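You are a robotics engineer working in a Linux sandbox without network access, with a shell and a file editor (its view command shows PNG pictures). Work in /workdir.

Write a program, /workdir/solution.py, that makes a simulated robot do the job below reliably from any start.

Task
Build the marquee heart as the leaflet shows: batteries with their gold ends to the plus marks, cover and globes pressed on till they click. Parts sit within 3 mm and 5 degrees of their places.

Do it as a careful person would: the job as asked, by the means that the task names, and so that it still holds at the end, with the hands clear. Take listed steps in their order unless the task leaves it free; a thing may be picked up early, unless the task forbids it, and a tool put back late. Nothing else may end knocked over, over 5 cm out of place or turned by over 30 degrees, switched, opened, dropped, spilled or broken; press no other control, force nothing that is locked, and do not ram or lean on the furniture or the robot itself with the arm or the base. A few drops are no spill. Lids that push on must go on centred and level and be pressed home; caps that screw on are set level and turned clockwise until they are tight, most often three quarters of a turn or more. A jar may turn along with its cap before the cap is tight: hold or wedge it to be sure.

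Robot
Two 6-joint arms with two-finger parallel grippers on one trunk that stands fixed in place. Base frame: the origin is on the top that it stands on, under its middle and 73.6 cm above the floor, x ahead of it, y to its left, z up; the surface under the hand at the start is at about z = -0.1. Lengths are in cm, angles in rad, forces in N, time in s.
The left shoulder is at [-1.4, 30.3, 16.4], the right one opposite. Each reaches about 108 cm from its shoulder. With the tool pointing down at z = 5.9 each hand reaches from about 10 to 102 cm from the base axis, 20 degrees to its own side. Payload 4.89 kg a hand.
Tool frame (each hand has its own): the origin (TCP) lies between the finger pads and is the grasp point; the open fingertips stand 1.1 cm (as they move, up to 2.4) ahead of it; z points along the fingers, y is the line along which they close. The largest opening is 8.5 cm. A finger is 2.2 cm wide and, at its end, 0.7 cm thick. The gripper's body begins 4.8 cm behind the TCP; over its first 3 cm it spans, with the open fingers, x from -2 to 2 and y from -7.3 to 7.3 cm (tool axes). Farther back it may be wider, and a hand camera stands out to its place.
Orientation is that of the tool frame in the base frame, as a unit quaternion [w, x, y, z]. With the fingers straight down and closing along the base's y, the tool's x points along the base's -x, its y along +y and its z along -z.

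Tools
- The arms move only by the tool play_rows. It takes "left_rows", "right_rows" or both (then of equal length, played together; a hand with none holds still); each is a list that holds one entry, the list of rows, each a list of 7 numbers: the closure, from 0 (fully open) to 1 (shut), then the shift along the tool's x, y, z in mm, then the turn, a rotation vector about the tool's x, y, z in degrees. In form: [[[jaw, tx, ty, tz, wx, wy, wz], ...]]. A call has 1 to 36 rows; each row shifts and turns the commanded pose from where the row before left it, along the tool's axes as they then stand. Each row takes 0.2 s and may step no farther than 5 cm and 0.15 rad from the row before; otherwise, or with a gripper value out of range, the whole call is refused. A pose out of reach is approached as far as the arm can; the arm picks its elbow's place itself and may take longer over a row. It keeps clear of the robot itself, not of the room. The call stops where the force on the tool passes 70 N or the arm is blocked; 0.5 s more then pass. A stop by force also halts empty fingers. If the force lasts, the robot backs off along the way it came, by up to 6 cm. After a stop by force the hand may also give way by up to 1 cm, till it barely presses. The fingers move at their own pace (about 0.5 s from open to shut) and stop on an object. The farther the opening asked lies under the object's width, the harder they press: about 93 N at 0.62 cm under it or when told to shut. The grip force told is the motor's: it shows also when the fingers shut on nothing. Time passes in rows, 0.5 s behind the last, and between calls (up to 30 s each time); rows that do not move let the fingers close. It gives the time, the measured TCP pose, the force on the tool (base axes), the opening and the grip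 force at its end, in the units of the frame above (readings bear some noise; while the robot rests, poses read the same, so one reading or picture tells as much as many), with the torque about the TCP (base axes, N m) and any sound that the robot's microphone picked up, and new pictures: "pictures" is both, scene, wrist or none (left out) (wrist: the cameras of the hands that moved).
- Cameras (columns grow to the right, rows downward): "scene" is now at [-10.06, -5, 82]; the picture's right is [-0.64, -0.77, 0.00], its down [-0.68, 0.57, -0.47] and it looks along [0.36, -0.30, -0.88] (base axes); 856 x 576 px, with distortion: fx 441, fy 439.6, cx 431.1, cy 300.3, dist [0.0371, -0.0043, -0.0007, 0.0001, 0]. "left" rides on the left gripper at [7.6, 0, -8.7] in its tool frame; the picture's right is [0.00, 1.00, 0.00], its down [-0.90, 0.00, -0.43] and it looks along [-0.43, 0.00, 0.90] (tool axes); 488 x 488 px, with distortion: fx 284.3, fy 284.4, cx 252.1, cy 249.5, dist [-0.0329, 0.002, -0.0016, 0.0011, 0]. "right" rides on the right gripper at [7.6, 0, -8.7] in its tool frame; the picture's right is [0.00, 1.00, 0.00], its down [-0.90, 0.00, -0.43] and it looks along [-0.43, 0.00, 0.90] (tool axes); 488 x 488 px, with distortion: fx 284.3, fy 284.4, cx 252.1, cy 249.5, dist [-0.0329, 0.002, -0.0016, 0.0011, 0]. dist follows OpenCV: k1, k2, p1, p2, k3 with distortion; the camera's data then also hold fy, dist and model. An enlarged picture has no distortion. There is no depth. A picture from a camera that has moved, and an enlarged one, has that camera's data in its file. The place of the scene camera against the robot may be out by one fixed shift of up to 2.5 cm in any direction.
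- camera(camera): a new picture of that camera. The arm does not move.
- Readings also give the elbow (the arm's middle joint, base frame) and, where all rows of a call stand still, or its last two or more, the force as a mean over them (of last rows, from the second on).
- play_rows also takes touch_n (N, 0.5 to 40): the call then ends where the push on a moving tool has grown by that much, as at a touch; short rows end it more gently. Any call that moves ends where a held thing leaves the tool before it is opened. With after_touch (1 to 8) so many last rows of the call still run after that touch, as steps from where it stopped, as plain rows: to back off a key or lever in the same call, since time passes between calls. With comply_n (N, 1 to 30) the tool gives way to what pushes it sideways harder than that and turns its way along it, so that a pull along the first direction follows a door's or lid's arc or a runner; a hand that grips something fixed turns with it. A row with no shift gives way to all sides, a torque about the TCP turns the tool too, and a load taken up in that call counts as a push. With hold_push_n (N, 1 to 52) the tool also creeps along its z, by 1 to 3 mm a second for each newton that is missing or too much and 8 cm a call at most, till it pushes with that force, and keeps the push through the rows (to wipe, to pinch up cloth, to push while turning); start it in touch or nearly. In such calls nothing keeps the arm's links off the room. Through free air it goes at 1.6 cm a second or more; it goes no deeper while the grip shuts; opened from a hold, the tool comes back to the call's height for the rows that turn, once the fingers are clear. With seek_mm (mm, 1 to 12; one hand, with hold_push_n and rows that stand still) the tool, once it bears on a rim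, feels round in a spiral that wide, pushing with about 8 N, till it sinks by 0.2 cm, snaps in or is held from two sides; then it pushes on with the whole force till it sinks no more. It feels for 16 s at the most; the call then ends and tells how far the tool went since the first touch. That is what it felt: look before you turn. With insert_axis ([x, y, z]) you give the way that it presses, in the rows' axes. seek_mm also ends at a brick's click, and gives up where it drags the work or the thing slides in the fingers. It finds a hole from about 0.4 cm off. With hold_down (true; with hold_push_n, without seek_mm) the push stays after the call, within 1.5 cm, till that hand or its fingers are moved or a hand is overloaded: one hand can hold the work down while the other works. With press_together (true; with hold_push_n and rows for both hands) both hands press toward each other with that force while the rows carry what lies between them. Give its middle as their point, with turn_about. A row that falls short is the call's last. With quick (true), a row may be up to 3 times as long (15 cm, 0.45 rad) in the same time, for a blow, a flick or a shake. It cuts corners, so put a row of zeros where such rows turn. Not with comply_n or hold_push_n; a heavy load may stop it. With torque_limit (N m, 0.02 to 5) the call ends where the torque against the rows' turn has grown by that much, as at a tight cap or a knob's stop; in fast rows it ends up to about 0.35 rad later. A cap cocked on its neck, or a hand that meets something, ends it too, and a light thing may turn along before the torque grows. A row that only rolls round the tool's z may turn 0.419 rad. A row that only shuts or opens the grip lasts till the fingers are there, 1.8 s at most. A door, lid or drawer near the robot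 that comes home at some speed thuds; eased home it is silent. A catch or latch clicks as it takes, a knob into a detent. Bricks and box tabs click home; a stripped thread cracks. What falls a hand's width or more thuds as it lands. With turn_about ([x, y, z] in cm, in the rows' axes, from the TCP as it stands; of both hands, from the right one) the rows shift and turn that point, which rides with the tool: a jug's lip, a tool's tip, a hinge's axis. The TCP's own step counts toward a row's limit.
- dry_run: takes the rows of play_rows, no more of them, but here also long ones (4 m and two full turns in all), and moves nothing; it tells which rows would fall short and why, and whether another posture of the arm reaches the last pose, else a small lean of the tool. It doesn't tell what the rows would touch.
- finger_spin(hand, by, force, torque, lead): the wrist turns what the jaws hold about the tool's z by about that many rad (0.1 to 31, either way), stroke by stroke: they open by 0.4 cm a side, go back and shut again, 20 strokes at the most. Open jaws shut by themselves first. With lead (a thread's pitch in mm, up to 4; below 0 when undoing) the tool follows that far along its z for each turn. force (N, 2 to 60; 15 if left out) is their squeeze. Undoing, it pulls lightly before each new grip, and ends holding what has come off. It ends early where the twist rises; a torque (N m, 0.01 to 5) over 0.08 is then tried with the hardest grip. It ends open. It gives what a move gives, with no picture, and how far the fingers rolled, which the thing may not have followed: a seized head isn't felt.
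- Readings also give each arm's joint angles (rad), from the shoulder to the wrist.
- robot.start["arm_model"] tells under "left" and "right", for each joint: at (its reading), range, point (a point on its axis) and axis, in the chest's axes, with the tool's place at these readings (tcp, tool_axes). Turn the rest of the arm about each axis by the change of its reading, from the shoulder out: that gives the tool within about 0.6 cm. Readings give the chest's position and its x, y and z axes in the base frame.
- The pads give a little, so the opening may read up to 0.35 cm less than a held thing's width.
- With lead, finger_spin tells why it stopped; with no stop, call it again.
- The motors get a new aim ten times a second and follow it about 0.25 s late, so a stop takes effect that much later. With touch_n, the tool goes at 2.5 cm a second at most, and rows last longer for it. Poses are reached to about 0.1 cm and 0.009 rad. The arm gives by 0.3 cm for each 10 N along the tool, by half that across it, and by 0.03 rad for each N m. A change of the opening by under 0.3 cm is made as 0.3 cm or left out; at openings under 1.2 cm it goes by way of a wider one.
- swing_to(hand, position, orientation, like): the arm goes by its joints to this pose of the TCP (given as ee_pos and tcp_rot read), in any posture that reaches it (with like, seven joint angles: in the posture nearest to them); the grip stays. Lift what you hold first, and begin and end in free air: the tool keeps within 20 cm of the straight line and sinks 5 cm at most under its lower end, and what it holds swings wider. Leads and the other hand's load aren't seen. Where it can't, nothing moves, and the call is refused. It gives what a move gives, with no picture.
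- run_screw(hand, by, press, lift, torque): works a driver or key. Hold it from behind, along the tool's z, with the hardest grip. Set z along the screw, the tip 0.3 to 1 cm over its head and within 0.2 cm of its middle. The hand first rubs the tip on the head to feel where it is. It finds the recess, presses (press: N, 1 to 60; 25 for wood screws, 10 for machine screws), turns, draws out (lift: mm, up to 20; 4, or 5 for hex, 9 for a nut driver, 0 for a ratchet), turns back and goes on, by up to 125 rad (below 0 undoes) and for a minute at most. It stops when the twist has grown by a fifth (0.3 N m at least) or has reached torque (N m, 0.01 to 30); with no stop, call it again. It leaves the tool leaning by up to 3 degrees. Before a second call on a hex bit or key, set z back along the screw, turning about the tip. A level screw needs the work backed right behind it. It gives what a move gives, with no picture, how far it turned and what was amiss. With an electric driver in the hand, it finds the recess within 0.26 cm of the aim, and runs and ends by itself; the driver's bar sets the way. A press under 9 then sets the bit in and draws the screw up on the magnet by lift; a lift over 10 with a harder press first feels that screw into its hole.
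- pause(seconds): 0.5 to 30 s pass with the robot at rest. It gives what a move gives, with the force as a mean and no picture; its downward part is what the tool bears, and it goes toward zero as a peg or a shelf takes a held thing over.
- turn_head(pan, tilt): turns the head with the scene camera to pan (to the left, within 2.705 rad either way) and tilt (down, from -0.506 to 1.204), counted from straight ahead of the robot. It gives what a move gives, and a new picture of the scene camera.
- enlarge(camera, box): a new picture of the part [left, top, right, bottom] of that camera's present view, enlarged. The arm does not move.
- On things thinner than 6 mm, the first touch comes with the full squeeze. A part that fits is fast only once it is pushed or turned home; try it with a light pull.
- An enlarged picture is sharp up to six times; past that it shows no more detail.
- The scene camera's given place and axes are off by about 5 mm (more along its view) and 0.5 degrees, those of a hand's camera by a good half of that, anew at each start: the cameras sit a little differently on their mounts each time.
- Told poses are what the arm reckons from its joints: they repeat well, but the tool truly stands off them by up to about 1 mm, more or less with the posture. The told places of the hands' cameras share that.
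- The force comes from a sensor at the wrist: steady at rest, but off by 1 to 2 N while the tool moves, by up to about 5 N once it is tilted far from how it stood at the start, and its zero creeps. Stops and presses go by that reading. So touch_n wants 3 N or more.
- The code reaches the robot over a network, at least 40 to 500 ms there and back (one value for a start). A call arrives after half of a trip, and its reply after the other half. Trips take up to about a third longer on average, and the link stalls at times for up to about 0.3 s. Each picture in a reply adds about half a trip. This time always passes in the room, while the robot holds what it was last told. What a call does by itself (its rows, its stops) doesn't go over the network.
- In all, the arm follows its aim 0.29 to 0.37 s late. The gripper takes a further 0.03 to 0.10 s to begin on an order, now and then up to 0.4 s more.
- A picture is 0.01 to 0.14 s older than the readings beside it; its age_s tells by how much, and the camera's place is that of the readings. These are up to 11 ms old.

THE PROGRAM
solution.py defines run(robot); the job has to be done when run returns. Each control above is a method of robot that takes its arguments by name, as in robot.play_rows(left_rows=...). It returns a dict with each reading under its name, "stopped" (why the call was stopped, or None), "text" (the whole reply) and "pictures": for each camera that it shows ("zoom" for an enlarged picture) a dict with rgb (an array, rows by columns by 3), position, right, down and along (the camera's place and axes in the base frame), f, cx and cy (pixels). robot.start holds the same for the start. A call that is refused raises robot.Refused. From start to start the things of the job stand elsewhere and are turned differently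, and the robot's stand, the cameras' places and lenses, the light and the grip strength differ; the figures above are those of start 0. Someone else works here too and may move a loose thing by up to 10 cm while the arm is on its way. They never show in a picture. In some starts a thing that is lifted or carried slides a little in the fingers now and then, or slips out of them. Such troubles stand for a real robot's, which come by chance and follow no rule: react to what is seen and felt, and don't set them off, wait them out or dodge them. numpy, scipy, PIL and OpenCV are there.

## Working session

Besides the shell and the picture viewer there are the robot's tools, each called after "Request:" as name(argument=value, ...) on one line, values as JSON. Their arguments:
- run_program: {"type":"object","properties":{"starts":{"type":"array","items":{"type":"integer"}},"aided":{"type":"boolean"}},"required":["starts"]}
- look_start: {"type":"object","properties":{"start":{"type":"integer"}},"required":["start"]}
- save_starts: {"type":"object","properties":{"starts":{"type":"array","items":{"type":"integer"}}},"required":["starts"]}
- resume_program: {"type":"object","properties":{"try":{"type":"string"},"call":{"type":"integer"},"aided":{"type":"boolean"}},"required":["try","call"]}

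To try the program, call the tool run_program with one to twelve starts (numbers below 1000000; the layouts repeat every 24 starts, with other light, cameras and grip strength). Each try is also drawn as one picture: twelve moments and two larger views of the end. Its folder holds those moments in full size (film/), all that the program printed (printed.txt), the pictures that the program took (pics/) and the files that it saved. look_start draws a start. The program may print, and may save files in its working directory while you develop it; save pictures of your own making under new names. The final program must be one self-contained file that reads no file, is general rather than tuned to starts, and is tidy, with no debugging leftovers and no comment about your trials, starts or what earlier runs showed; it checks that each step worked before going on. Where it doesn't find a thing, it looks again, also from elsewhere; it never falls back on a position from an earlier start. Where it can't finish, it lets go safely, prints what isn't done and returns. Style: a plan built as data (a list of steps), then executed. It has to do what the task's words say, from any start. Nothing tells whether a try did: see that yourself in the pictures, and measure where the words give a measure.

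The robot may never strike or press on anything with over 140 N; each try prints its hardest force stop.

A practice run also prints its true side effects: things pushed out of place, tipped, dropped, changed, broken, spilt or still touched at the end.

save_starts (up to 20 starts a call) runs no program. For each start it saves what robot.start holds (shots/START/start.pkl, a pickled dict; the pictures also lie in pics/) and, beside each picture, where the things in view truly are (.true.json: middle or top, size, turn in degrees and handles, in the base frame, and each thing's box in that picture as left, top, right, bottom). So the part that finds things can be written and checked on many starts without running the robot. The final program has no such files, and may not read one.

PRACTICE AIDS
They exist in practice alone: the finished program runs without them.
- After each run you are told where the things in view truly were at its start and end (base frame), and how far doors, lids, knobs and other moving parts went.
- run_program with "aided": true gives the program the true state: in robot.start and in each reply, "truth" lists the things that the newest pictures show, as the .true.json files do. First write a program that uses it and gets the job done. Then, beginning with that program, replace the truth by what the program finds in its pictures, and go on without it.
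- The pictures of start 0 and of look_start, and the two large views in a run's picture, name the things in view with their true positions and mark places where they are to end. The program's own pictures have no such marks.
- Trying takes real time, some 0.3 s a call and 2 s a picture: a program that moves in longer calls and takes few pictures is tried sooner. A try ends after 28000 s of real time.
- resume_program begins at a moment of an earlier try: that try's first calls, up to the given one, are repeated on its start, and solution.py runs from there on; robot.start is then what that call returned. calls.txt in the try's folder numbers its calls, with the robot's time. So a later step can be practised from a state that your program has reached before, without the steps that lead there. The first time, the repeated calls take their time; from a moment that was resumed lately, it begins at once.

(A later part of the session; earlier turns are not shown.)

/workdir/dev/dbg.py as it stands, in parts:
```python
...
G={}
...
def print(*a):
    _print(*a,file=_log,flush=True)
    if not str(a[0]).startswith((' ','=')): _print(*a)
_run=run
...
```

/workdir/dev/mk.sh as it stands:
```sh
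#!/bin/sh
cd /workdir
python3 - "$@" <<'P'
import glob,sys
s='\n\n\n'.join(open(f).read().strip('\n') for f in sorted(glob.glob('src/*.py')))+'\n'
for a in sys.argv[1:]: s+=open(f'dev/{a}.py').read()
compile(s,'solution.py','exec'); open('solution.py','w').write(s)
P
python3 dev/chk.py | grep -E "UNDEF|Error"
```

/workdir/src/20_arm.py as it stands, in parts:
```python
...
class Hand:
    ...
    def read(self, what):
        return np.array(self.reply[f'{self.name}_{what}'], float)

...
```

Request:
resume_program(try="026_start54", call=570)

```text
start 54: the program ran to its end; ended at 911 s after 89 calls; force stops 0; side effects: none; picture: runs/029_start54/film.png
truly, at the start (base frame, cm): heart face middle [34.4, 46.4, 2.2], turned 94.0 degrees; battery middle [25.2, -26.3, 1.3], turned -3.0 degrees; battery middle [25.8, -5.1, 1.3], turned -26.0 degrees; battery cover middle [15.6, -12.3, 0.8], turned -36.0 degrees; bulb globe middle [45.6, -38.2, 0.7], turned -103.0 degrees; bulb globe middle [32.0, -4.4, 1.6], turned -115.0 degrees; bulb globe middle [39.7, -8.3, 1.6], turned -130.0 degrees; bulb globe middle [47.5, -18.2, 1.6], turned -26.0 degrees; bulb globe middle [46.8, -10.9, 1.6], turned -13.0 degrees; bulb globe middle [29.7, -17.6, 1.6], turned -37.0 degrees; bulb globe middle [33.4, -12.6, 1.6], turned -51.0 degrees; bulb globe middle [36.1, -21.3, 1.6], turned 108.0 degrees; bulb globe middle [30.9, -22.8, 1.6], turned -54.0 degrees; bulb globe middle [44.3, -6.5, 1.6], turned 109.0 degrees; marquee heart leaflet middle [59.6, 12.1, 12.9], turned -90.0 degrees; heart shell middle [32.8, 10.4, 2.9], turned -89.0 degrees
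truly, at the end (base frame, cm): heart face middle [33.0, 10.6, 5.3], turned -90.0 degrees; bulb globe middle [38.7, 19.9, 5.8], turned -113.0 degrees; bulb globe middle [25.6, 10.5, 5.8], turned 6.0 degrees; bulb globe middle [29.6, 6.5, 5.8], turned 70.0 degrees; bulb globe middle [38.4, 10.6, 5.8], turned 169.0 degrees; bulb globe middle [29.9, -17.4, 1.6], turned 53.0 degrees; bulb globe middle [29.6, 14.5, 5.8], turned -38.0 degrees; bulb globe middle [38.8, 1.2, 5.8], turned 114.0 degrees; bulb globe middle [33.7, 2.5, 5.8], turned -37.0 degrees; heart shell middle [32.9, 10.5, 2.9], turned -90.0 degrees; project board middle [32.5, 10.4, 0.7], turned -89.0 degrees; marquee heart leaflet middle [59.6, 12.1, 12.9], turned -90.0 degrees; blue shorts middle [10.2, 72.0, 2.8], its own corners (two of the hem, then the upper outer ends) [[5.7, 73.3, -0.2], [7.2, 60.6, -0.2], [18.1, 60.3, 0.3], [20.3, 73.4, -0.1]], the middle of its top edge [12.9, 64.3, -0.2], 19% lying open
the yellow globe needed more room [-0.4 -0.4  0.1]
the yellow globe needed more room [-0.6 -0.3 -0.2]
END calls 89 t 910 cpu 11
```

```bash
cd /workdir && d=$(ls -d runs/0*_start54 | tail -1); grep -v dry_run $d/log.txt | cut -c1-150 | head -30
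```

```text
  3 study yellow globe 0.96 at [  6.11 -12.84   1.03] moved [ 0.   -0.    0.01] 9.0deg tilt 90
the yellow globe needed more room [-0.4 -0.4  0.1]
  17 study yellow globe 0.99 at [  5.63 -13.28   1.06] moved [-0.01 -0.    0.02] 4.9deg tilt 75
the yellow globe needed more room [-0.6 -0.3 -0.2]
== yellow globe 2 call 29 t 832 cpu 4
  38 study yellow globe 0.94 at [  5.86 -13.36   0.99] moved [-0. -0.  0.] 12.9deg tilt 90
  44 grip right yaw -51 lean 55 roll 0 w 2.76 open 3.96 cost 2.86
  45 pick yellow globe 1.00 at [  5.88 -13.36   0.99] moved [ 0.03 -0.    0.  ] 0.3deg tilt 90
  51 check_grip yellow globe 0.90 at [-0.46  0.04  1.79] moved [0.   0.04 0.01] 6.6deg tilt 92
  51 SET DOWN
  61 study yellow globe 1.00 at [-11.85 -13.13   1.  ] moved [-0.    0.    0.01] 1.1deg tilt 90
  65 grip right yaw -29 lean 50 roll 0 w 2.10 open 3.30 cost 0.69
  66 pick yellow globe 1.00 at [-11.84 -13.12   1.  ] moved [0.   0.01 0.  ] 1.2deg tilt 89
  72 check_grip yellow globe 0.97 at [-0.48  0.02  1.82] moved [-0.01  0.02 -0.  ] 0.5deg tilt 89
  74 check_grip yellow globe 0.97 at [-0.48  0.02  1.81] moved [-0.    0.   -0.01] 0.1deg tilt 0
  75 insert yaw -112 lean -39 roll -0 gap 2.04
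   [call 77 play_rows] ['heard: snap']
    touch True [0. 0. 0.]
    press 0.00 -0.00/6N(1,1) -0.00/12N(1,2) 0.01/1N(1,0)
  85 inspect yellow globe 1.00 at [ 0.05 -8.04  5.45] moved [ 0.   -0.    0.02] 0.2deg tilt 0
END calls 89 t 910 cpu 11
```

```bash
cd /workdir && python3 - <<'E'
s=open('dev/dbg.py').read()
s=s.replace("""    if not str(a[0]).startswith((' ','=')): _print(*a)""","""    if not str(a[0]).startswith((' ','=')) and a[0] not in G: G[a[0]]=1; _print(str(a[0])[:130])""")
open('dev/dbg.py','w').write(s)
E
sh dev/mk.sh dbg; mkdir -p bak/030 && cp src/* bak/030/
```

```text
(no output)
```

Request:
run_program(starts=[95,75,76,78,72,82,63,66,70,55,59,68])

```text
start 95: the program ran to its end; ended at 951 s after 753 calls; force stops 0; side effects: none; picture: runs/030_start95/film.png
truly, at the start (base frame, cm): heart face middle [29.6, -16.8, 2.4], turned -143.0 degrees; battery middle [40.5, -63.0, 1.1], turned -94.0 degrees; bulb globe middle [25.8, -84.1, 1.4], turned -143.0 degrees; bulb globe middle [44.7, -57.4, 1.4], turned -149.0 degrees; bulb globe middle [28.9, -61.9, 1.4], turned 163.0 degrees; bulb globe middle [50.7, -80.3, 0.5], turned -145.0 degrees; bulb globe middle [37.1, -67.8, 1.4], turned -90.0 degrees; bulb globe middle [33.8, -82.0, 1.4], turned -157.0 degrees; bulb globe middle [40.7, -87.0, 1.4], turned -22.0 degrees; bulb globe middle [25.8, -78.8, 1.4], turned -175.0 degrees; bulb globe middle [34.2, -62.5, 1.4], turned -147.0 degrees; marquee heart leaflet middle [58.2, -47.9, 12.7], turned -92.0 degrees; heart shell middle [31.1, -45.9, 2.8], turned -93.0 degrees; project board middle [30.8, -45.9, 0.5], turned -93.0 degrees
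truly, at the end (base frame, cm): heart face middle [31.3, -45.8, 5.2], turned -93.0 degrees; bulb globe middle [36.6, -55.5, 5.6], turned 108.0 degrees; bulb globe middle [23.9, -45.5, 5.6], turned 10.0 degrees; bulb globe middle [37.5, -36.8, 5.6], turned -87.0 degrees; bulb globe middle [39.8, -41.5, 5.6], turned 39.0 degrees; bulb globe middle [27.7, -49.7, 5.6], turned 37.0 degrees; bulb globe middle [39.4, -51.0, 5.6], turned 4.0 degrees; bulb globe middle [36.7, -46.1, 5.6], turned -89.0 degrees; bulb globe middle [32.3, -37.9, 5.6], turned -81.0 degrees; bulb globe middle [28.1, -41.7, 5.6], turned -49.0 degrees; bulb globe middle [31.5, -53.9, 5.6], turned 67.0 degrees; blue shorts middle [12.5, 17.0, 2.7], its own corners (two of the hem, then the upper outer ends) [[8.1, 18.5, -0.4], [8.7, 5.8, -0.4], [19.6, 4.8, 0.1], [22.6, 17.8, -0.2]], the middle of its top edge [14.7, 9.1, -0.4], 19% lying open
yellow globe 4: the yellow globe is no longer where it was measured
The marquee heart is built.
END calls 753 t 951 cpu 71

start 75: the program ran to its end; ended at 889 s after 635 calls; force stops 0; side effects: none; picture: runs/030_start75/film.png
truly, at the start (base frame, cm): heart face middle [36.8, 45.3, 1.8], turned -8.0 degrees; battery middle [23.3, -28.2, 0.8], turned -142.0 degrees; battery middle [47.5, -8.3, 0.8], turned 91.0 degrees; battery cover middle [16.5, -16.1, 0.2], turned -54.0 degrees; bulb globe middle [34.2, -24.5, 1.1], turned -31.0 degrees; bulb globe middle [36.3, -7.8, 1.4], turned -89.0 degrees; bulb globe middle [32.3, -12.2, 1.1], turned 39.0 degrees; bulb globe middle [34.3, -29.1, 1.1], turned -28.0 degrees; bulb globe middle [32.3, -6.1, 1.1], turned -10.0 degrees; bulb globe middle [45.3, -35.4, 0.2], turned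 -161.0 degrees; bulb globe middle [42.7, -16.7, 1.1], turned 24.0 degrees; bulb globe middle [38.9, -26.9, 1.1], turned -94.0 degrees; bulb globe middle [47.3, -21.9, 1.1], turned 4.0 degrees; bulb globe middle [41.6, -6.6, 1.1], turned -26.0 degrees; marquee heart leaflet middle [60.8, 10.1, 12.4], turned -89.0 degrees; heart shell middle [34.3, 9.7, 2.5], turned -89.0 degrees
truly, at the end (base frame, cm): heart face middle [34.3, 9.8, 4.9], turned -89.0 degrees; battery middle [33.8, 9.7, 1.6], turned -89.0 degrees; bulb globe middle [40.0, 19.1, 5.3], turned -144.0 degrees; bulb globe middle [26.9, 9.6, 5.3], turned -103.0 degrees; bulb globe middle [30.9, 13.7, 5.3], turned -77.0 degrees; bulb globe middle [34.9, 17.7, 5.3], turned -51.0 degrees; bulb globe middle [31.0, 5.6, 5.3], turned 59.0 degrees; bulb globe middle [42.6, 14.5, 5.3], turned 43.0 degrees; bulb globe middle [40.2, 0.4, 5.3], turned 92.0 degrees; bulb globe middle [35.0, 1.7, 5.3], turned 89.0 degrees; bulb globe middle [39.8, 9.7, 5.3], turned 9.0 degrees; bulb globe middle [42.7, 5.0, 5.3], turned -158.0 degrees; blue shorts middle [11.7, 71.2, 2.4], its own corners (two of the hem, then the upper outer ends) [[7.2, 72.5, -0.7], [8.6, 59.8, -0.7], [19.5, 59.6, -0.2], [21.7, 72.7, -0.5]], the middle of its top edge [14.4, 63.6, -0.7], 19% lying open
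The marquee heart is built.
END calls 635 t 889 cpu 62

start 76: the program ran to its end; ended at 1514 s after 898 calls; force stops 0; side effects: none; picture: runs/030_start76/film.png
truly, at the start (base frame, cm): heart face middle [32.4, -13.1, 2.0], turned -7.0 degrees; battery middle [13.1, -84.3, 0.8], turned 51.0 degrees; battery middle [26.4, -67.9, 0.8], turned -166.0 degrees; battery cover middle [16.4, -76.1, 0.6], turned 41.0 degrees; bulb globe middle [37.0, -94.7, 0.3], turned 32.0 degrees; bulb globe middle [43.8, -46.1, 1.1], turned 78.0 degrees; bulb globe middle [25.2, -61.2, 1.1], turned 111.0 degrees; bulb globe middle [42.6, -83.1, 1.1], turned 47.0 degrees; bulb globe middle [42.2, -66.6, 1.1], turned 82.0 degrees; bulb globe middle [33.7, -90.5, 0.4], turned -105.0 degrees; bulb globe middle [32.9, -85.2, 1.2], turned -179.0 degrees; bulb globe middle [35.2, -71.5, 1.1], turned 56.0 degrees; bulb globe middle [38.2, -63.0, 1.1], turned 4.0 degrees
truly, at the end (base frame, cm): heart face middle [30.7, -46.8, 4.9], turned -94.0 degrees; bulb globe middle [37.0, -37.8, 5.3], turned -56.0 degrees; bulb globe middle [31.8, -38.8, 5.3], turned -90.0 degrees; bulb globe middle [27.5, -42.6, 5.3], turned -57.0 degrees; bulb globe middle [38.7, -52.0, 5.3], turned -107.0 degrees; bulb globe middle [35.9, -56.5, 5.3], turned 63.0 degrees; bulb globe middle [30.8, -54.8, 5.3], turned 68.0 degrees; bulb globe middle [36.1, -47.1, 5.3], turned -149.0 degrees; bulb globe middle [39.3, -42.5, 5.3], turned -60.0 degrees; bulb globe middle [27.1, -50.6, 5.3], turned 23.0 degrees; bulb globe middle [23.3, -46.3, 5.3], turned -8.0 degrees; blue shorts middle [12.7, 16.4, 2.4], its own corners (two of the hem, then the upper outer ends) [[8.3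, 18.1, -0.6], [8.8, 5.3, -0.6], [19.6, 4.2, -0.2], [22.8, 17.1, -0.5]], the middle of its top edge [14.8, 8.6, -0.6], 19% lying open
the cover: the cover is no longer where it was measured
the cover: no cover lies where one was seen
The marquee heart is built.
END calls 898 t 1514 cpu 64

start 78: the program ran to its end; ended at 1029 s after 733 calls; force stops 0; side effects: none; picture: runs/030_start78/film.png
truly, at the start (base frame, cm): heart face middle [34.4, 46.4, 2.2], turned 94.0 degrees; battery middle [25.2, -26.3, 1.3], turned -3.0 degrees; battery middle [25.8, -5.1, 1.3], turned -26.0 degrees; battery cover middle [15.6, -12.3, 0.8], turned -36.0 degrees; bulb globe middle [49.3, -36.0, 0.6], turned -164.0 degrees; bulb globe middle [32.0, -4.4, 1.6], turned -115.0 degrees; bulb globe middle [39.7, -8.3, 1.6], turned -130.0 degrees; bulb globe middle [47.5, -18.2, 1.6], turned -26.0 degrees; bulb globe middle [46.8, -10.9, 1.6], turned -13.0 degrees; bulb globe middle [29.7, -17.6, 1.6], turned -37.0 degrees; bulb globe middle [33.4, -12.6, 1.6], turned -51.0 degrees; bulb globe middle [36.1, -21.3, 1.6], turned 108.0 degrees; bulb globe middle [30.9, -22.8, 1.6], turned -54.0 degrees; bulb globe middle [44.3, -6.5, 1.6], turned 109.0 degrees; marquee heart leaflet middle [59.6, 12.1, 12.9], turned -90.0 degrees; heart shell middle [32.8, 10.4, 2.9], turned -89.0 degrees
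truly, at the end (base frame, cm): heart face middle [32.9, 10.5, 5.3], turned -90.0 degrees; bulb globe middle [38.7, 19.8, 5.8], turned 174.0 degrees; bulb globe middle [25.5, 10.5, 5.8], turned 24.0 degrees; bulb globe middle [29.5, 6.5, 5.8], turned 64.0 degrees; bulb globe middle [33.5, 18.5, 5.8], turned -83.0 degrees; bulb globe middle [38.4, 10.5, 5.8], turned 169.0 degrees; bulb globe middle [41.3, 5.8, 5.8], turned -163.0 degrees; bulb globe middle [29.5, 14.5, 5.8], turned -40.0 degrees; bulb globe middle [41.2, 15.2, 5.8], turned 161.0 degrees; bulb globe middle [38.7, 1.1, 5.8], turned 123.0 degrees; bulb globe middle [33.6, 2.5, 5.8], turned 172.0 degrees; blue shorts middle [10.2, 72.0, 2.8], its own corners (two of the hem, then the upper outer ends) [[5.7, 73.3, -0.2], [7.2, 60.6, -0.2], [18.1, 60.3, 0.3], [20.3, 73.4, -0.1]], the middle of its top edge [12.9, 64.3, -0.2], 19% lying open
The marquee heart is built.
END calls 733 t 1029 cpu 65

start 72: the program ran to its end; ended at 1096 s after 904 calls; force stops 0; side effects: none; picture: runs/030_start72/film.png
truly, at the start (base frame, cm): heart face middle [31.7, -13.7, 2.7], turned -31.0 degrees; battery middle [8.6, -73.1, 0.7], turned 131.0 degrees; battery middle [24.1, -63.4, 1.5], turned 89.0 degrees; battery cover middle [22.4, -73.6, 1.3], turned -17.0 degrees; bulb globe middle [36.2, -73.1, 1.9], turned 9.0 degrees; bulb globe middle [28.4, -62.0, 1.9], turned 25.0 degrees; bulb globe middle [45.4, -54.8, 1.9], turned -27.0 degrees; bulb globe middle [27.7, -81.9, 1.9], turned -91.0 degrees; bulb globe middle [32.3, -69.6, 2.1], turned -92.0 degrees; bulb globe middle [44.5, -87.6, 1.9], turned 175.0 degrees; bulb globe middle [47.5, -80.4, 0.9], turned -50.0 degrees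; bulb globe middle [33.4, -92.5, 0.9], turned -155.0 degrees; bulb globe middle [38.3, -62.9, 1.9], turned -157.0 degrees
truly, at the end (base frame, cm): heart face middle [31.7, -46.9, 5.6], turned -92.0 degrees; bulb globe middle [37.8, -37.7, 6.0], turned -109.0 degrees; bulb globe middle [24.3, -46.5, 6.0], turned -30.0 degrees; bulb globe middle [28.2, -50.7, 6.0], turned 32.0 degrees; bulb globe middle [32.6, -38.8, 6.0], turned -82.0 degrees; bulb globe middle [28.5, -42.7, 6.0], turned -49.0 degrees; bulb globe middle [40.2, -42.4, 6.0], turned 119.0 degrees; bulb globe middle [37.1, -47.0, 6.0], turned -78.0 degrees; bulb globe middle [39.9, -51.8, 6.0], turned -122.0 degrees; bulb globe middle [37.1, -56.3, 6.0], turned -50.0 degrees; bulb globe middle [32.1, -54.8, 6.0], turned 59.0 degrees; blue shorts middle [12.5, 15.9, 3.1], its own corners (two of the hem, then the upper outer ends) [[8.1, 17.5, 0.1], [8.8, 4.7, 0.1], [19.7, 3.9, 0.5], [22.6, 16.8, 0.2]], the middle of its top edge [14.7, 8.1, 0.1], 18% lying open
The marquee heart is built.
END calls 904 t 1096 cpu 61

start 82: the program ran to its end; ended at 1055 s after 668 calls; force stops 0; side effects: none; picture: runs/030_start82/film.png
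truly, at the start (base frame, cm): heart face middle [32.9, -5.6, 2.6], turned 178.0 degrees; battery middle [47.9, -61.3, 1.6], turned -91.0 degrees; battery cover middle [22.0, -76.9, 1.3], turned 6.0 degrees; bulb globe middle [37.0, -64.9, 1.9], turned 4.0 degrees; bulb globe middle [38.9, -55.8, 1.9], turned 10.0 degrees; bulb globe middle [42.9, -63.7, 2.2], turned -91.0 degrees; bulb globe middle [35.0, -84.0, 1.0], turned -27.0 degrees; bulb globe middle [27.6, -59.7, 1.9], turned 58.0 degrees; bulb globe middle [33.0, -65.8, 1.9], turned -164.0 degrees; bulb globe middle [30.5, -74.8, 1.9], turned 79.0 degrees; bulb globe middle [50.8, -84.1, 1.0], turned 77.0 degrees; bulb globe middle [32.2, -56.4, 1.9], turned -87.0 degrees
truly, at the end (base frame, cm): heart face middle [34.9, -40.6, 5.7], turned -92.0 degrees; bulb globe middle [31.6, -36.5, 6.1], turned -42.0 degrees; bulb globe middle [35.7, -32.6, 6.1], turned -89.0 degrees; bulb globe middle [40.3, -40.8, 6.1], turned -18.0 degrees; bulb globe middle [43.3, -36.2, 6.1], turned 111.0 degrees; bulb globe middle [31.4, -44.6, 6.1], turned 32.0 degrees; bulb globe middle [35.3, -48.7, 6.1], turned 67.0 degrees; bulb globe middle [40.4, -50.2, 6.1], turned 74.0 degrees; bulb globe middle [43.1, -45.6, 6.1], turned -150.0 degrees; bulb globe middle [40.9, -31.5, 6.1], turned -83.0 degrees; bulb globe middle [27.5, -40.4, 6.1], turned 21.0 degrees; blue shorts middle [14.5, 21.6, 3.1], its own corners (two of the hem, then the upper outer ends) [[10.0, 23.1, 0.1], [11.0, 10.3, 0.1], [21.9, 9.7, 0.6], [24.6, 22.7, 0.3]], the middle of its top edge [16.9, 13.8, 0.1], 19% lying open
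white globe 5: the white globe is no longer where it was measured
white globe 5: no white globe lies where one was seen
The marquee heart is built.
END calls 668 t 1055 cpu 66

start 63: the program ran to its end; ended at 1059 s after 656 calls; force stops 0; side effects: none; picture: runs/030_start63/film.png
truly, at the start (base frame, cm): heart face middle [29.1, -10.1, 2.5], turned -88.0 degrees; battery middle [30.6, -65.1, 1.5], turned -89.0 degrees; battery cover middle [32.1, -78.0, 1.2], turned 111.0 degrees; bulb globe middle [51.2, -80.3, 1.8], turned -160.0 degrees; bulb globe middle [50.7, -51.5, 1.8], turned 13.0 degrees; bulb globe middle [43.8, -63.0, 1.8], turned -29.0 degrees; bulb globe middle [40.7, -86.3, 1.8], turned -143.0 degrees; bulb globe middle [51.1, -43.4, 1.8], turned 139.0 degrees; bulb globe middle [57.7, -75.8, 0.8], turned 73.0 degrees; bulb globe middle [33.6, -87.1, 1.8], turned 159.0 degrees; bulb globe middle [42.3, -76.8, 1.8], turned -165.0 degrees; bulb globe middle [48.9, -91.4, 0.8], turned 163.0 degrees; bulb globe middle [34.4, -64.6, 1.8], turned -121.0 degrees; marquee heart leaflet middle [63.4, -36.5, 13.1], turned -89.0 degrees
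truly, at the end (base frame, cm): heart face middle [37.0, -45.4, 5.5], turned -89.0 degrees; bulb globe middle [33.6, -41.5, 6.0], turned -38.0 degrees; bulb globe middle [29.7, -45.6, 6.0], turned -6.0 degrees; bulb globe middle [33.8, -49.5, 6.0], turned 23.0 degrees; bulb globe middle [45.6, -49.9, 6.0], turned -114.0 degrees; bulb globe middle [42.5, -45.3, 6.0], turned -81.0 degrees; bulb globe middle [45.3, -40.5, 6.0], turned -103.0 degrees; bulb globe middle [42.6, -35.9, 6.0], turned -146.0 degrees; bulb globe middle [37.5, -37.4, 6.0], turned -49.0 degrees; bulb globe middle [43.1, -54.6, 6.0], turned -69.0 degrees; bulb globe middle [37.9, -53.4, 6.0], turned -110.0 degrees; blue shorts middle [13.8, 15.9, 3.0], its own corners (two of the hem, then the upper outer ends) [[9.3, 17.2, 0.0], [10.9, 4.5, 0.0], [21.8, 4.4, 0.5], [23.9, 17.5, 0.1]], the middle of its top edge [16.6, 8.3, 0.0], 19% lying open
white globe 3: no white globe lies where one was seen
The marquee heart is built.
END calls 656 t 1059 cpu 59

start 66: the program ran to its end; ended at 1635 s after 966 calls; force stops 0; side effects: none; picture: runs/030_start66/film.png
truly, at the start (base frame, cm): heart face middle [44.2, 40.2, 1.6], turned 73.0 degrees; battery middle [0.6, -9.6, -0.2], turned -79.0 degrees; battery middle [28.1, -12.5, 0.7], turned 147.0 degrees; battery cover middle [19.3, -36.4, 0.4], turned 43.0 degrees; bulb globe middle [34.6, -27.0, 0.9], turned 178.0 degrees; bulb globe middle [33.2, -10.7, 0.9], turned 133.0 degrees; bulb globe middle [45.5, -3.4, 0.9], turned 142.0 degrees; bulb globe middle [42.2, -25.6, 0.9], turned 150.0 degrees; bulb globe middle [32.8, -17.0, 0.9], turned -102.0 degrees; bulb globe middle [47.7, -28.3, 0.0], turned -41.0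 degrees; bulb globe middle [27.8, -30.5, 0.9], turned 156.0 degrees; bulb globe middle [28.8, -24.7, 0.9], turned 124.0 degrees; bulb globe middle [42.8, -35.3, 0.9], turned -143.0 degrees; bulb globe middle [41.6, -14.2, 0.9], turned -143.0 degrees; marquee heart leaflet middle [58.6, 2.0, 12.3], turned -95.0 degrees; heart shell middle [32.3, 4.5, 2.3], turned -95.0 degrees
truly, at the end (base frame, cm): heart face middle [32.5, 4.5, 4.7], turned -95.0 degrees; bulb globe middle [37.9, 4.0, 5.2], turned -175.0 degrees; bulb globe middle [25.1, 5.2, 5.2], turned -32.0 degrees; bulb globe middle [28.7, 0.8, 5.2], turned 23.0 degrees; bulb globe middle [40.3, -1.0, 5.2], turned -171.0 degrees; bulb globe middle [29.5, 8.8, 5.2], turned -71.0 degrees; bulb globe middle [41.2, 8.5, 5.2], turned 43.0 degrees; bulb globe middle [37.4, -5.3, 5.2], turned 94.0 degrees; bulb globe middle [33.8, 12.5, 5.2], turned -82.0 degrees; bulb globe middle [39.1, 13.3, 5.2], turned -93.0 degrees; bulb globe middle [32.4, -3.5, 5.2], turned 72.0 degrees; blue shorts middle [16.5, 68.1, 2.2], its own corners (two of the hem, then the upper outer ends) [[12.2, 69.9, -0.8], [12.2, 57.1, -0.8], [23.0, 55.7, -0.3], [26.6, 68.4, -0.7]], the middle of its top edge [18.3, 60.2, -0.8], 19% lying open
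battery 2: the battery is no longer where it was measured
battery 2: no battery lies where one was seen
The marquee heart is built.
END calls 966 t 1635 cpu 94

start 70: the program ran to its end; ended at 1390 s after 994 calls; force stops 0; side effects: none; picture: runs/030_start70/film.png
truly, at the start (base frame, cm): heart face middle [30.4, -12.4, 2.7], turned -170.0 degrees; battery middle [28.9, -64.1, 1.5], turned 4.0 degrees; battery cover middle [10.9, -66.3, 0.4], turned 170.0 degrees; bulb globe middle [30.0, -73.3, 1.9], turned -11.0 degrees; bulb globe middle [30.2, -57.6, 1.9], turned -139.0 degrees; bulb globe middle [42.2, -63.3, 1.9], turned 79.0 degrees; bulb globe middle [46.3, -82.2, 1.9], turned 135.0 degrees; bulb globe middle [46.0, -63.8, 1.9], turned 21.0 degrees; bulb globe middle [39.6, -70.4, 1.9], turned -16.0 degrees; bulb globe middle [30.8, -78.2, 1.9], turned -53.0 degrees; bulb globe middle [49.1, -75.0, 1.0], turned -140.0 degrees; bulb globe middle [40.9, -85.6, 1.0], turned -31.0 degrees; bulb globe middle [35.3, -60.2, 1.9], turned 131.0 degrees; heart shell middle [33.3, -41.4, 3.2], turned -93.0 degrees; project board middle [33.0, -41.4, 1.0], turned -93.0 degrees; marquee heart leaflet middle [59.8, -42.7, 13.2], turned -93.0 degrees
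truly, at the end (base frame, cm): heart face middle [33.5, -41.4, 5.6], turned -93.0 degrees; bulb globe middle [30.3, -37.2, 6.0], turned -41.0 degrees; bulb globe middle [26.1, -41.0, 6.0], turned 10.0 degrees; bulb globe middle [29.9, -45.3, 6.0], turned -29.0 degrees; bulb globe middle [42.1, -37.2, 6.0], turned 38.0 degrees; bulb globe middle [38.9, -41.8, 6.0], turned -124.0 degrees; bulb globe middle [34.6, -33.5, 6.0], turned -63.0 degrees; bulb globe middle [38.7, -51.1, 6.0], turned 108.0 degrees; bulb globe middle [41.5, -46.7, 6.0], turned -113.0 degrees; bulb globe middle [39.8, -32.5, 6.0], turned -94.0 degrees; bulb globe middle [33.7, -49.5, 6.0], turned 36.0 degrees; blue shorts middle [14.7, 21.5, 3.1], its own corners (two of the hem, then the upper outer ends) [[10.3, 23.0, 0.0], [11.0, 10.3, 0.0], [21.8, 9.3, 0.5], [24.9, 22.3, 0.2]], the middle of its top edge [16.9, 13.6, 0.0], 18% lying open
white globe 5: the white globe has not taken its seat
white globe 5: no white globe lies where one was seen
white globe 5: the right hand cannot look at the white globe
The marquee heart is built.
END calls 994 t 1390 cpu 91

start 55: the program ran to its end; ended at 878 s after 625 calls; force stops 0; side effects: none; picture: runs/030_start55/film.png
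truly, at the start (base frame, cm): heart face middle [35.1, -16.0, 2.3], turned -102.0 degrees; battery middle [24.7, -66.0, 1.2], turned 58.0 degrees; battery cover middle [7.5, -70.8, 0.0], turned 89.0 degrees; bulb globe middle [37.2, -84.8, 1.5], turned 85.0 degrees; bulb globe middle [40.4, -71.4, 1.5], turned -41.0 degrees; bulb globe middle [34.8, -71.9, 1.5], turned -15.0 degrees; bulb globe middle [42.1, -88.2, 1.5], turned 99.0 degrees; bulb globe middle [26.3, -71.9, 1.5], turned -43.0 degrees; bulb globe middle [21.2, -92.1, 0.7], turned -71.0 degrees; bulb globe middle [26.4, -90.9, 1.5], turned 86.0 degrees; bulb globe middle [43.8, -83.8, 0.6], turned 64.0 degrees; bulb globe middle [24.4, -84.8, 1.5], turned -57.0 degrees; bulb globe middle [33.9, -64.9, 1.5], turned 98.0 degrees
truly, at the end (base frame, cm): heart face middle [30.1, -49.9, 5.3], turned -95.0 degrees; bulb globe middle [35.0, -59.8, 5.7], turned 73.0 degrees; bulb globe middle [38.9, -46.0, 5.7], turned 113.0 degrees; bulb globe middle [27.2, -45.7, 5.7], turned -13.0 degrees; bulb globe middle [31.6, -42.0, 5.7], turned 13.0 degrees; bulb globe middle [26.4, -53.7, 5.7], turned 14.0 degrees; bulb globe middle [38.0, -55.5, 5.7], turned -161.0 degrees; bulb globe middle [36.8, -41.2, 5.7], turned -84.0 degrees; bulb globe middle [30.0, -58.0, 5.7], turned 67.0 degrees; bulb globe middle [35.6, -50.5, 5.7], turned -94.0 degrees; bulb globe middle [22.8, -49.3, 5.7], turned 4.0 degrees; blue shorts middle [14.4, 13.8, 2.7], its own corners (two of the hem, then the upper outer ends) [[10.1, 15.6, -0.3], [10.1, 2.8, -0.3], [20.9, 1.3, 0.2], [24.6, 14.1, -0.2]], the middle of its top edge [16.2, 5.9, -0.3], 19% lying open
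The marquee heart is built.
END calls 625 t 878 cpu 59

start 59: the program ran to its end; ended at 959 s after 625 calls; force stops 0; side effects: none; picture: runs/030_start59/film.png
truly, at the start (base frame, cm): heart face middle [34.4, -14.7, 2.1], turned 172.0 degrees; battery middle [20.9, -75.6, 0.8], turned -67.0 degrees; battery middle [30.6, -67.0, 0.8], turned -93.0 degrees; bulb globe middle [31.3, -82.5, 1.1], turned 32.0 degrees; bulb globe middle [34.9, -65.4, 1.4], turned -92.0 degrees; bulb globe middle [36.8, -70.3, 1.1], turned 133.0 degrees; bulb globe middle [46.9, -88.2, 1.1], turned -170.0 degrees; bulb globe middle [46.9, -50.0, 1.1], turned 93.0 degrees; bulb globe middle [48.2, -83.7, 1.1], turned 73.0 degrees; bulb globe middle [42.7, -88.3, 1.1], turned -147.0 degrees; bulb globe middle [49.9, -80.2, 0.3], turned -52.0 degrees; bulb globe middle [37.3, -93.0, 0.4], turned -164.0 degrees; bulb globe middle [40.4, -64.1, 1.1], turned 84.0 degrees; heart shell middle [33.7, -47.8, 2.5], turned -92.0 degrees; marquee heart leaflet middle [60.2, -48.5, 12.4], turned -92.0 degrees; project board middle [33.4, -47.8, 0.2], turned -92.0 degrees
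truly, at the end (base frame, cm): heart face middle [33.8, -47.8, 4.9], turned -91.0 degrees; bulb globe middle [39.2, -47.9, 5.3], turned -89.0 degrees; bulb globe middle [26.4, -47.7, 5.3], turned -47.0 degrees; bulb globe middle [30.3, -51.7, 5.3], turned 20.0 degrees; bulb globe middle [42.0, -52.7, 5.3], turned -157.0 degrees; bulb globe middle [30.5, -43.7, 5.3], turned -46.0 degrees; bulb globe middle [42.2, -43.2, 5.3], turned 120.0 degrees; bulb globe middle [39.4, -57.2, 5.3], turned 78.0 degrees; bulb globe middle [34.6, -39.8, 5.3], turned -179.0 degrees; bulb globe middle [39.7, -38.5, 5.3], turned -145.0 degrees; bulb globe middle [34.3, -55.8, 5.3], turned 64.0 degrees; blue shorts middle [13.8, 14.6, 2.4], its own corners (two of the hem, then the upper outer ends) [[9.3, 16.1, -0.7], [10.2, 3.4, -0.7], [21.1, 2.7, -0.2], [23.9, 15.6, -0.5]], the middle of its top edge [16.1, 6.9, -0.7], 19% lying open
The marquee heart is built.
END calls 625 t 959 cpu 70

start 68: the program ran to its end; ended at 1146 s after 690 calls; force stops 0; side effects: none; picture: runs/030_start68/film.png
truly, at the start (base frame, cm): heart face middle [30.0, -17.2, 1.8], turned -14.0 degrees; battery middle [16.9, -47.3, -0.2], turned 166.0 degrees; battery middle [33.3, -63.8, 0.7], turned 67.0 degrees; battery cover middle [24.0, -77.7, 0.4], turned -63.0 degrees; bulb globe middle [35.6, -85.4, 1.0], turned -86.0 degrees; bulb globe middle [46.3, -59.4, 1.0], turned -25.0 degrees; bulb globe middle [50.7, -63.3, 1.0], turned -170.0 degrees; bulb globe middle [58.4, -84.9, 0.0], turned 111.0 degrees; bulb globe middle [37.8, -65.0, 1.0], turned 0.0 degrees; bulb globe middle [50.2, -67.4, 1.0], turned -1.0 degrees; bulb globe middle [40.9, -91.0, 0.0],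 turned 32.0 degrees; bulb globe middle [50.5, -82.1, 1.0], turned -117.0 degrees; bulb globe middle [55.7, -80.0, 0.1], turned 92.0 degrees; bulb globe middle [51.7, -52.9, 1.0], turned 172.0 degrees; heart shell middle [36.8, -45.2, 2.3], turned -87.0 degrees; project board middle [36.5, -45.2, 0.1], turned -87.0 degrees
truly, at the end (base frame, cm): heart face middle [36.9, -45.2, 4.7], turned -87.0 degrees; bulb globe middle [33.3, -41.4, 5.2], turned -47.0 degrees; bulb globe middle [37.2, -37.2, 5.2], turned -50.0 degrees; bulb globe middle [33.7, -49.4, 5.2], turned 25.0 degrees; bulb globe middle [45.0, -40.1, 5.2], turned -173.0 degrees; bulb globe middle [42.3, -45.0, 5.2], turned 69.0 degrees; bulb globe middle [37.9, -53.2, 5.2], turned 67.0 degrees; bulb globe middle [42.2, -35.6, 5.2], turned 61.0 degrees; bulb globe middle [45.4, -49.6, 5.2], turned -117.0 degrees; bulb globe middle [43.1, -54.3, 5.2], turned 82.0 degrees; bulb globe middle [29.5, -45.6, 5.2], turned -14.0 degrees; blue shorts middle [11.6, 15.3, 2.2], its own corners (two of the hem, then the upper outer ends) [[7.0, 16.4, -0.8], [9.0, 3.8, -0.8], [19.9, 4.0, -0.3], [21.5, 17.2, -0.7]], the middle of its top edge [14.6, 7.8, -0.8], 19% lying open
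white globe 1: the white globe is no longer where it was measured
white globe 4: no white globe lies where one was seen
The marquee heart is built.
END calls 690 t 1146 cpu 72
```

```bash
cd /workdir && ls && grep -v dry_run runs/030_start70/log.txt | wc -l
```

```text
bak
dev
log.txt
pics
runs
shots
solution.py
src
start0
tab.py
268
```

```bash
cd /workdir && python3 dev/sm.py 030 | head -150
```

```text
55 (L7) calls 625 t 878 cpu 59 last yg5 snaps 13 setdown 5 home b2 F 25 worst 0.08 | yg1:check_g#390(0.77,0.13,16d) 
     !The marquee heart is built.
59 (L11) calls 625 t 959 cpu 70 last yg5 snaps 13 setdown 5 home b2 F 27 worst 0.26 | :shell#5(0.52) b2:inspect#99(0.79,0.26,0d) wg2:check_g#231(0.97,0.28,7d) wg2:touch*3#257 yg3:check_g#492(0.94,0.21,6d) 
     !The marquee heart is built.
63 (L15) calls 656 t 1059 cpu 59 last yg5 snaps 13 setdown 5 home b2 F 26 worst 0.23 | :shell#5(0.53) b1:check_g#75(0.88,0.26,2d) b2:inspect#125(0.65,0.23,0d) wg3:study#321(0.14,0.13,140d) wg3:study#321(0.14,0.59,6d) 
     !white globe 3: no white globe lies where one was seen yg4:touch*4#593 
     !The marquee heart is built.
66 (L18) calls 966 t 1635 cpu 94 last yg5 snaps 13 setdown 8 home b2,c,wg1,wg2,wg3,wg4,yg1,yg3 F 45 worst 0.21 | :shell#5(0.50) b2:pick#84(0.00,0.00,0d) 
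     !battery 2: the battery is no longer where it was measured b2:study#97(0.00,0.00,0d) b2:study#97(0.00,0.00,0d) 
     !battery 2: no battery lies where one was seen b2:inspect#161(0.55,0.21,0d) wg1:check_g#309(0.94,0.15,5d) wg1:inspect#346(0.97,0.14,0d) wg2:inspect#427(0.97,0.14,0d) 
     !The marquee heart is built.
68 (L20) calls 690 t 1146 cpu 72 last yg5 snaps 13 setdown 6 home b1,b2 F 31 worst 0.67 | :shell#5(0.54) b1:inspect#64(0.77,0.67,1d) b2:inspect#124(0.74,0.31,0d) wg1:pick#220(0.21,0.16,15d) 
     !white globe 1: the white globe is no longer where it was measured wg4:study#366(0.30,0.07,43d) wg4:study#366(0.30,0.01,0d) 
     !white globe 4: no white globe lies where one was seen wg4:check_g#387(0.84,0.28,12d) 
     !The marquee heart is built.
70 (L22) calls 994 t 1390 cpu 91 last yg5 snaps 13 setdown 9 home wg1,wg2,wg5,wg5,wg5,yg1,yg2,yg3,yg4,yg5 F 47 worst 0.41 | :shell#5(0.58) b2:inspect#107(0.80,0.21,0d) wg1:check_g#194(1.00,0.32,5d) wg1:inspect#234(0.94,0.13,0d) wg2:touch*2#297 wg5:check_g#447(0.42,0.60,131d) wg5:check_g#447(0.52,0.58,159d) wg5:check_g#449(0.76,0.70,24d) wg5:inspect#462(0.22,0.10,7d) wg5:inspect#475(0.21,0.14,5d) wg5:inspect#489(0.17,0.41,7d) 
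     !white globe 5: the white globe has not taken its seat wg5:study#504(0.24,0.16,6d) wg5:study#504(0.23,1.32,65d) 
     !white globe 5: no white globe lies where one was seen 
     !white globe 5: the right hand cannot look at the white globe yg1:inspect#658(0.99,0.16,0d) yg2:inspect#710(1.00,0.13,0d) yg3:touch*2#776 yg4:check_g#831(0.89,0.03,13d) yg5:check_g#928(0.93,0.18,2d) 
     !The marquee heart is built.
72 (L0) calls 904 t 1096 cpu 61 last yg5 snaps 13 setdown 5 home b2,c,wg1,wg2,wg3,wg4,wg5,yg1,yg2,yg3,yg4,yg5 F 48 worst 0.17 | :shell#5(0.62) b2:check_g#111(0.97,0.18,2d) b2:inspect#126(0.54,0.11,0d) c:inspect#180(0.91,0.13,0d) wg1:inspect#290(0.99,0.14,0d) wg2:inspect#349(0.94,0.17,0d) wg3:inspect#407(0.94,0.14,0d) wg4:touch*3#450 wg4:inspect#469(0.94,0.13,0d) yg1:inspect#586(0.97,0.17,0d) yg3:inspect#718(0.97,0.14,0d) yg5:inspect#874(0.99,0.13,0d) 
     !The marquee heart is built.
75 (L3) calls 635 t 889 cpu 62 last yg5 snaps 13 setdown 4 home b2 F 26 worst 0.16 | b2:touch*2#84 b2:inspect#101(0.68,0.16,0d) wg3:touch*3#331 yg4:check_g#558(0.39,0.17,4d) yg4:check_g#558(0.97,0.25,16d) 
     !The marquee heart is built.
76 (L4) calls 898 t 1514 cpu 64 last yg5 snaps 13 setdown 5 home b2,wg1,wg2,wg3,wg4,wg5,yg1,yg2,yg3,yg4,yg5 F 48 worst 0.41 | :shell#5(0.50) b2:inspect#106(0.70,0.41,0d) c:pick#136(0.03,0.00,0d) 
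     !the cover: the cover is no longer where it was measured c:study#149(0.15,0.40,7d) c:study#149(0.17,0.39,4d) 
     !the cover: no cover lies where one was seen wg1:inspect#293(0.99,0.15,0d) wg2:inspect#354(0.96,0.14,0d) wg3:check_g#395(0.76,0.27,9d) wg3:inspect#431(0.93,0.13,0d) wg4:inspect#489(0.97,0.13,0d) wg5:inspect#545(0.96,0.15,0d) yg1:inspect#624(1.00,0.13,1d) yg5:inspect#868(1.00,0.14,0d) 
     !The marquee heart is built.
78 (L6) calls 733 t 1029 cpu 65 last yg5 snaps 13 setdown 6 home b1,b2,c F 45 worst 0.32 | :shell#5(0.63) b1:inspect#67(0.72,0.32,6d) c:study#146(0.42,0.77,19d) yg1:touch*2#548 yg3:touch*2#642 
     !The marquee heart is built.
82 (L10) calls 668 t 1055 cpu 66 last yg5 snaps 13 setdown 5 home b2 F 28 worst 0.32 | :shell#5(0.52) b1:check_g#51(0.72,0.08,4d) dry b2:inspect#109(0.71,0.32,0d) wg5:pick#361(0.00,0.00,0d) 
     !white globe 5: the white globe is no longer where it was measured wg5:study#372(0.15,0.91,63d) wg5:study#372(0.12,1.74,31d) 
     !white globe 5: no white globe lies where one was seen yg3:inspect#572(0.94,0.13,0d) yg5:check_g#624(0.97,0.33,1d) 
     !The marquee heart is built.
95 (L23) calls 753 t 951 cpu 71 last yg5 snaps 13 setdown 5 home b2,c,wg3 F 41 worst 0.35 | :shell#5(0.62) b1:inspect#66(0.75,0.15,0d) dry b2:inspect#157(0.74,0.35,0d) c:inspect#216(0.90,0.13,0d) yg4:study#651(0.23,0.26,26d) yg4:study#651(0.45,1.51,85d) yg4:pick#656(0.75,0.67,0d) 
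     !yellow globe 4: the yellow globe is no longer where it was measured 
     !The marquee heart is built.
```

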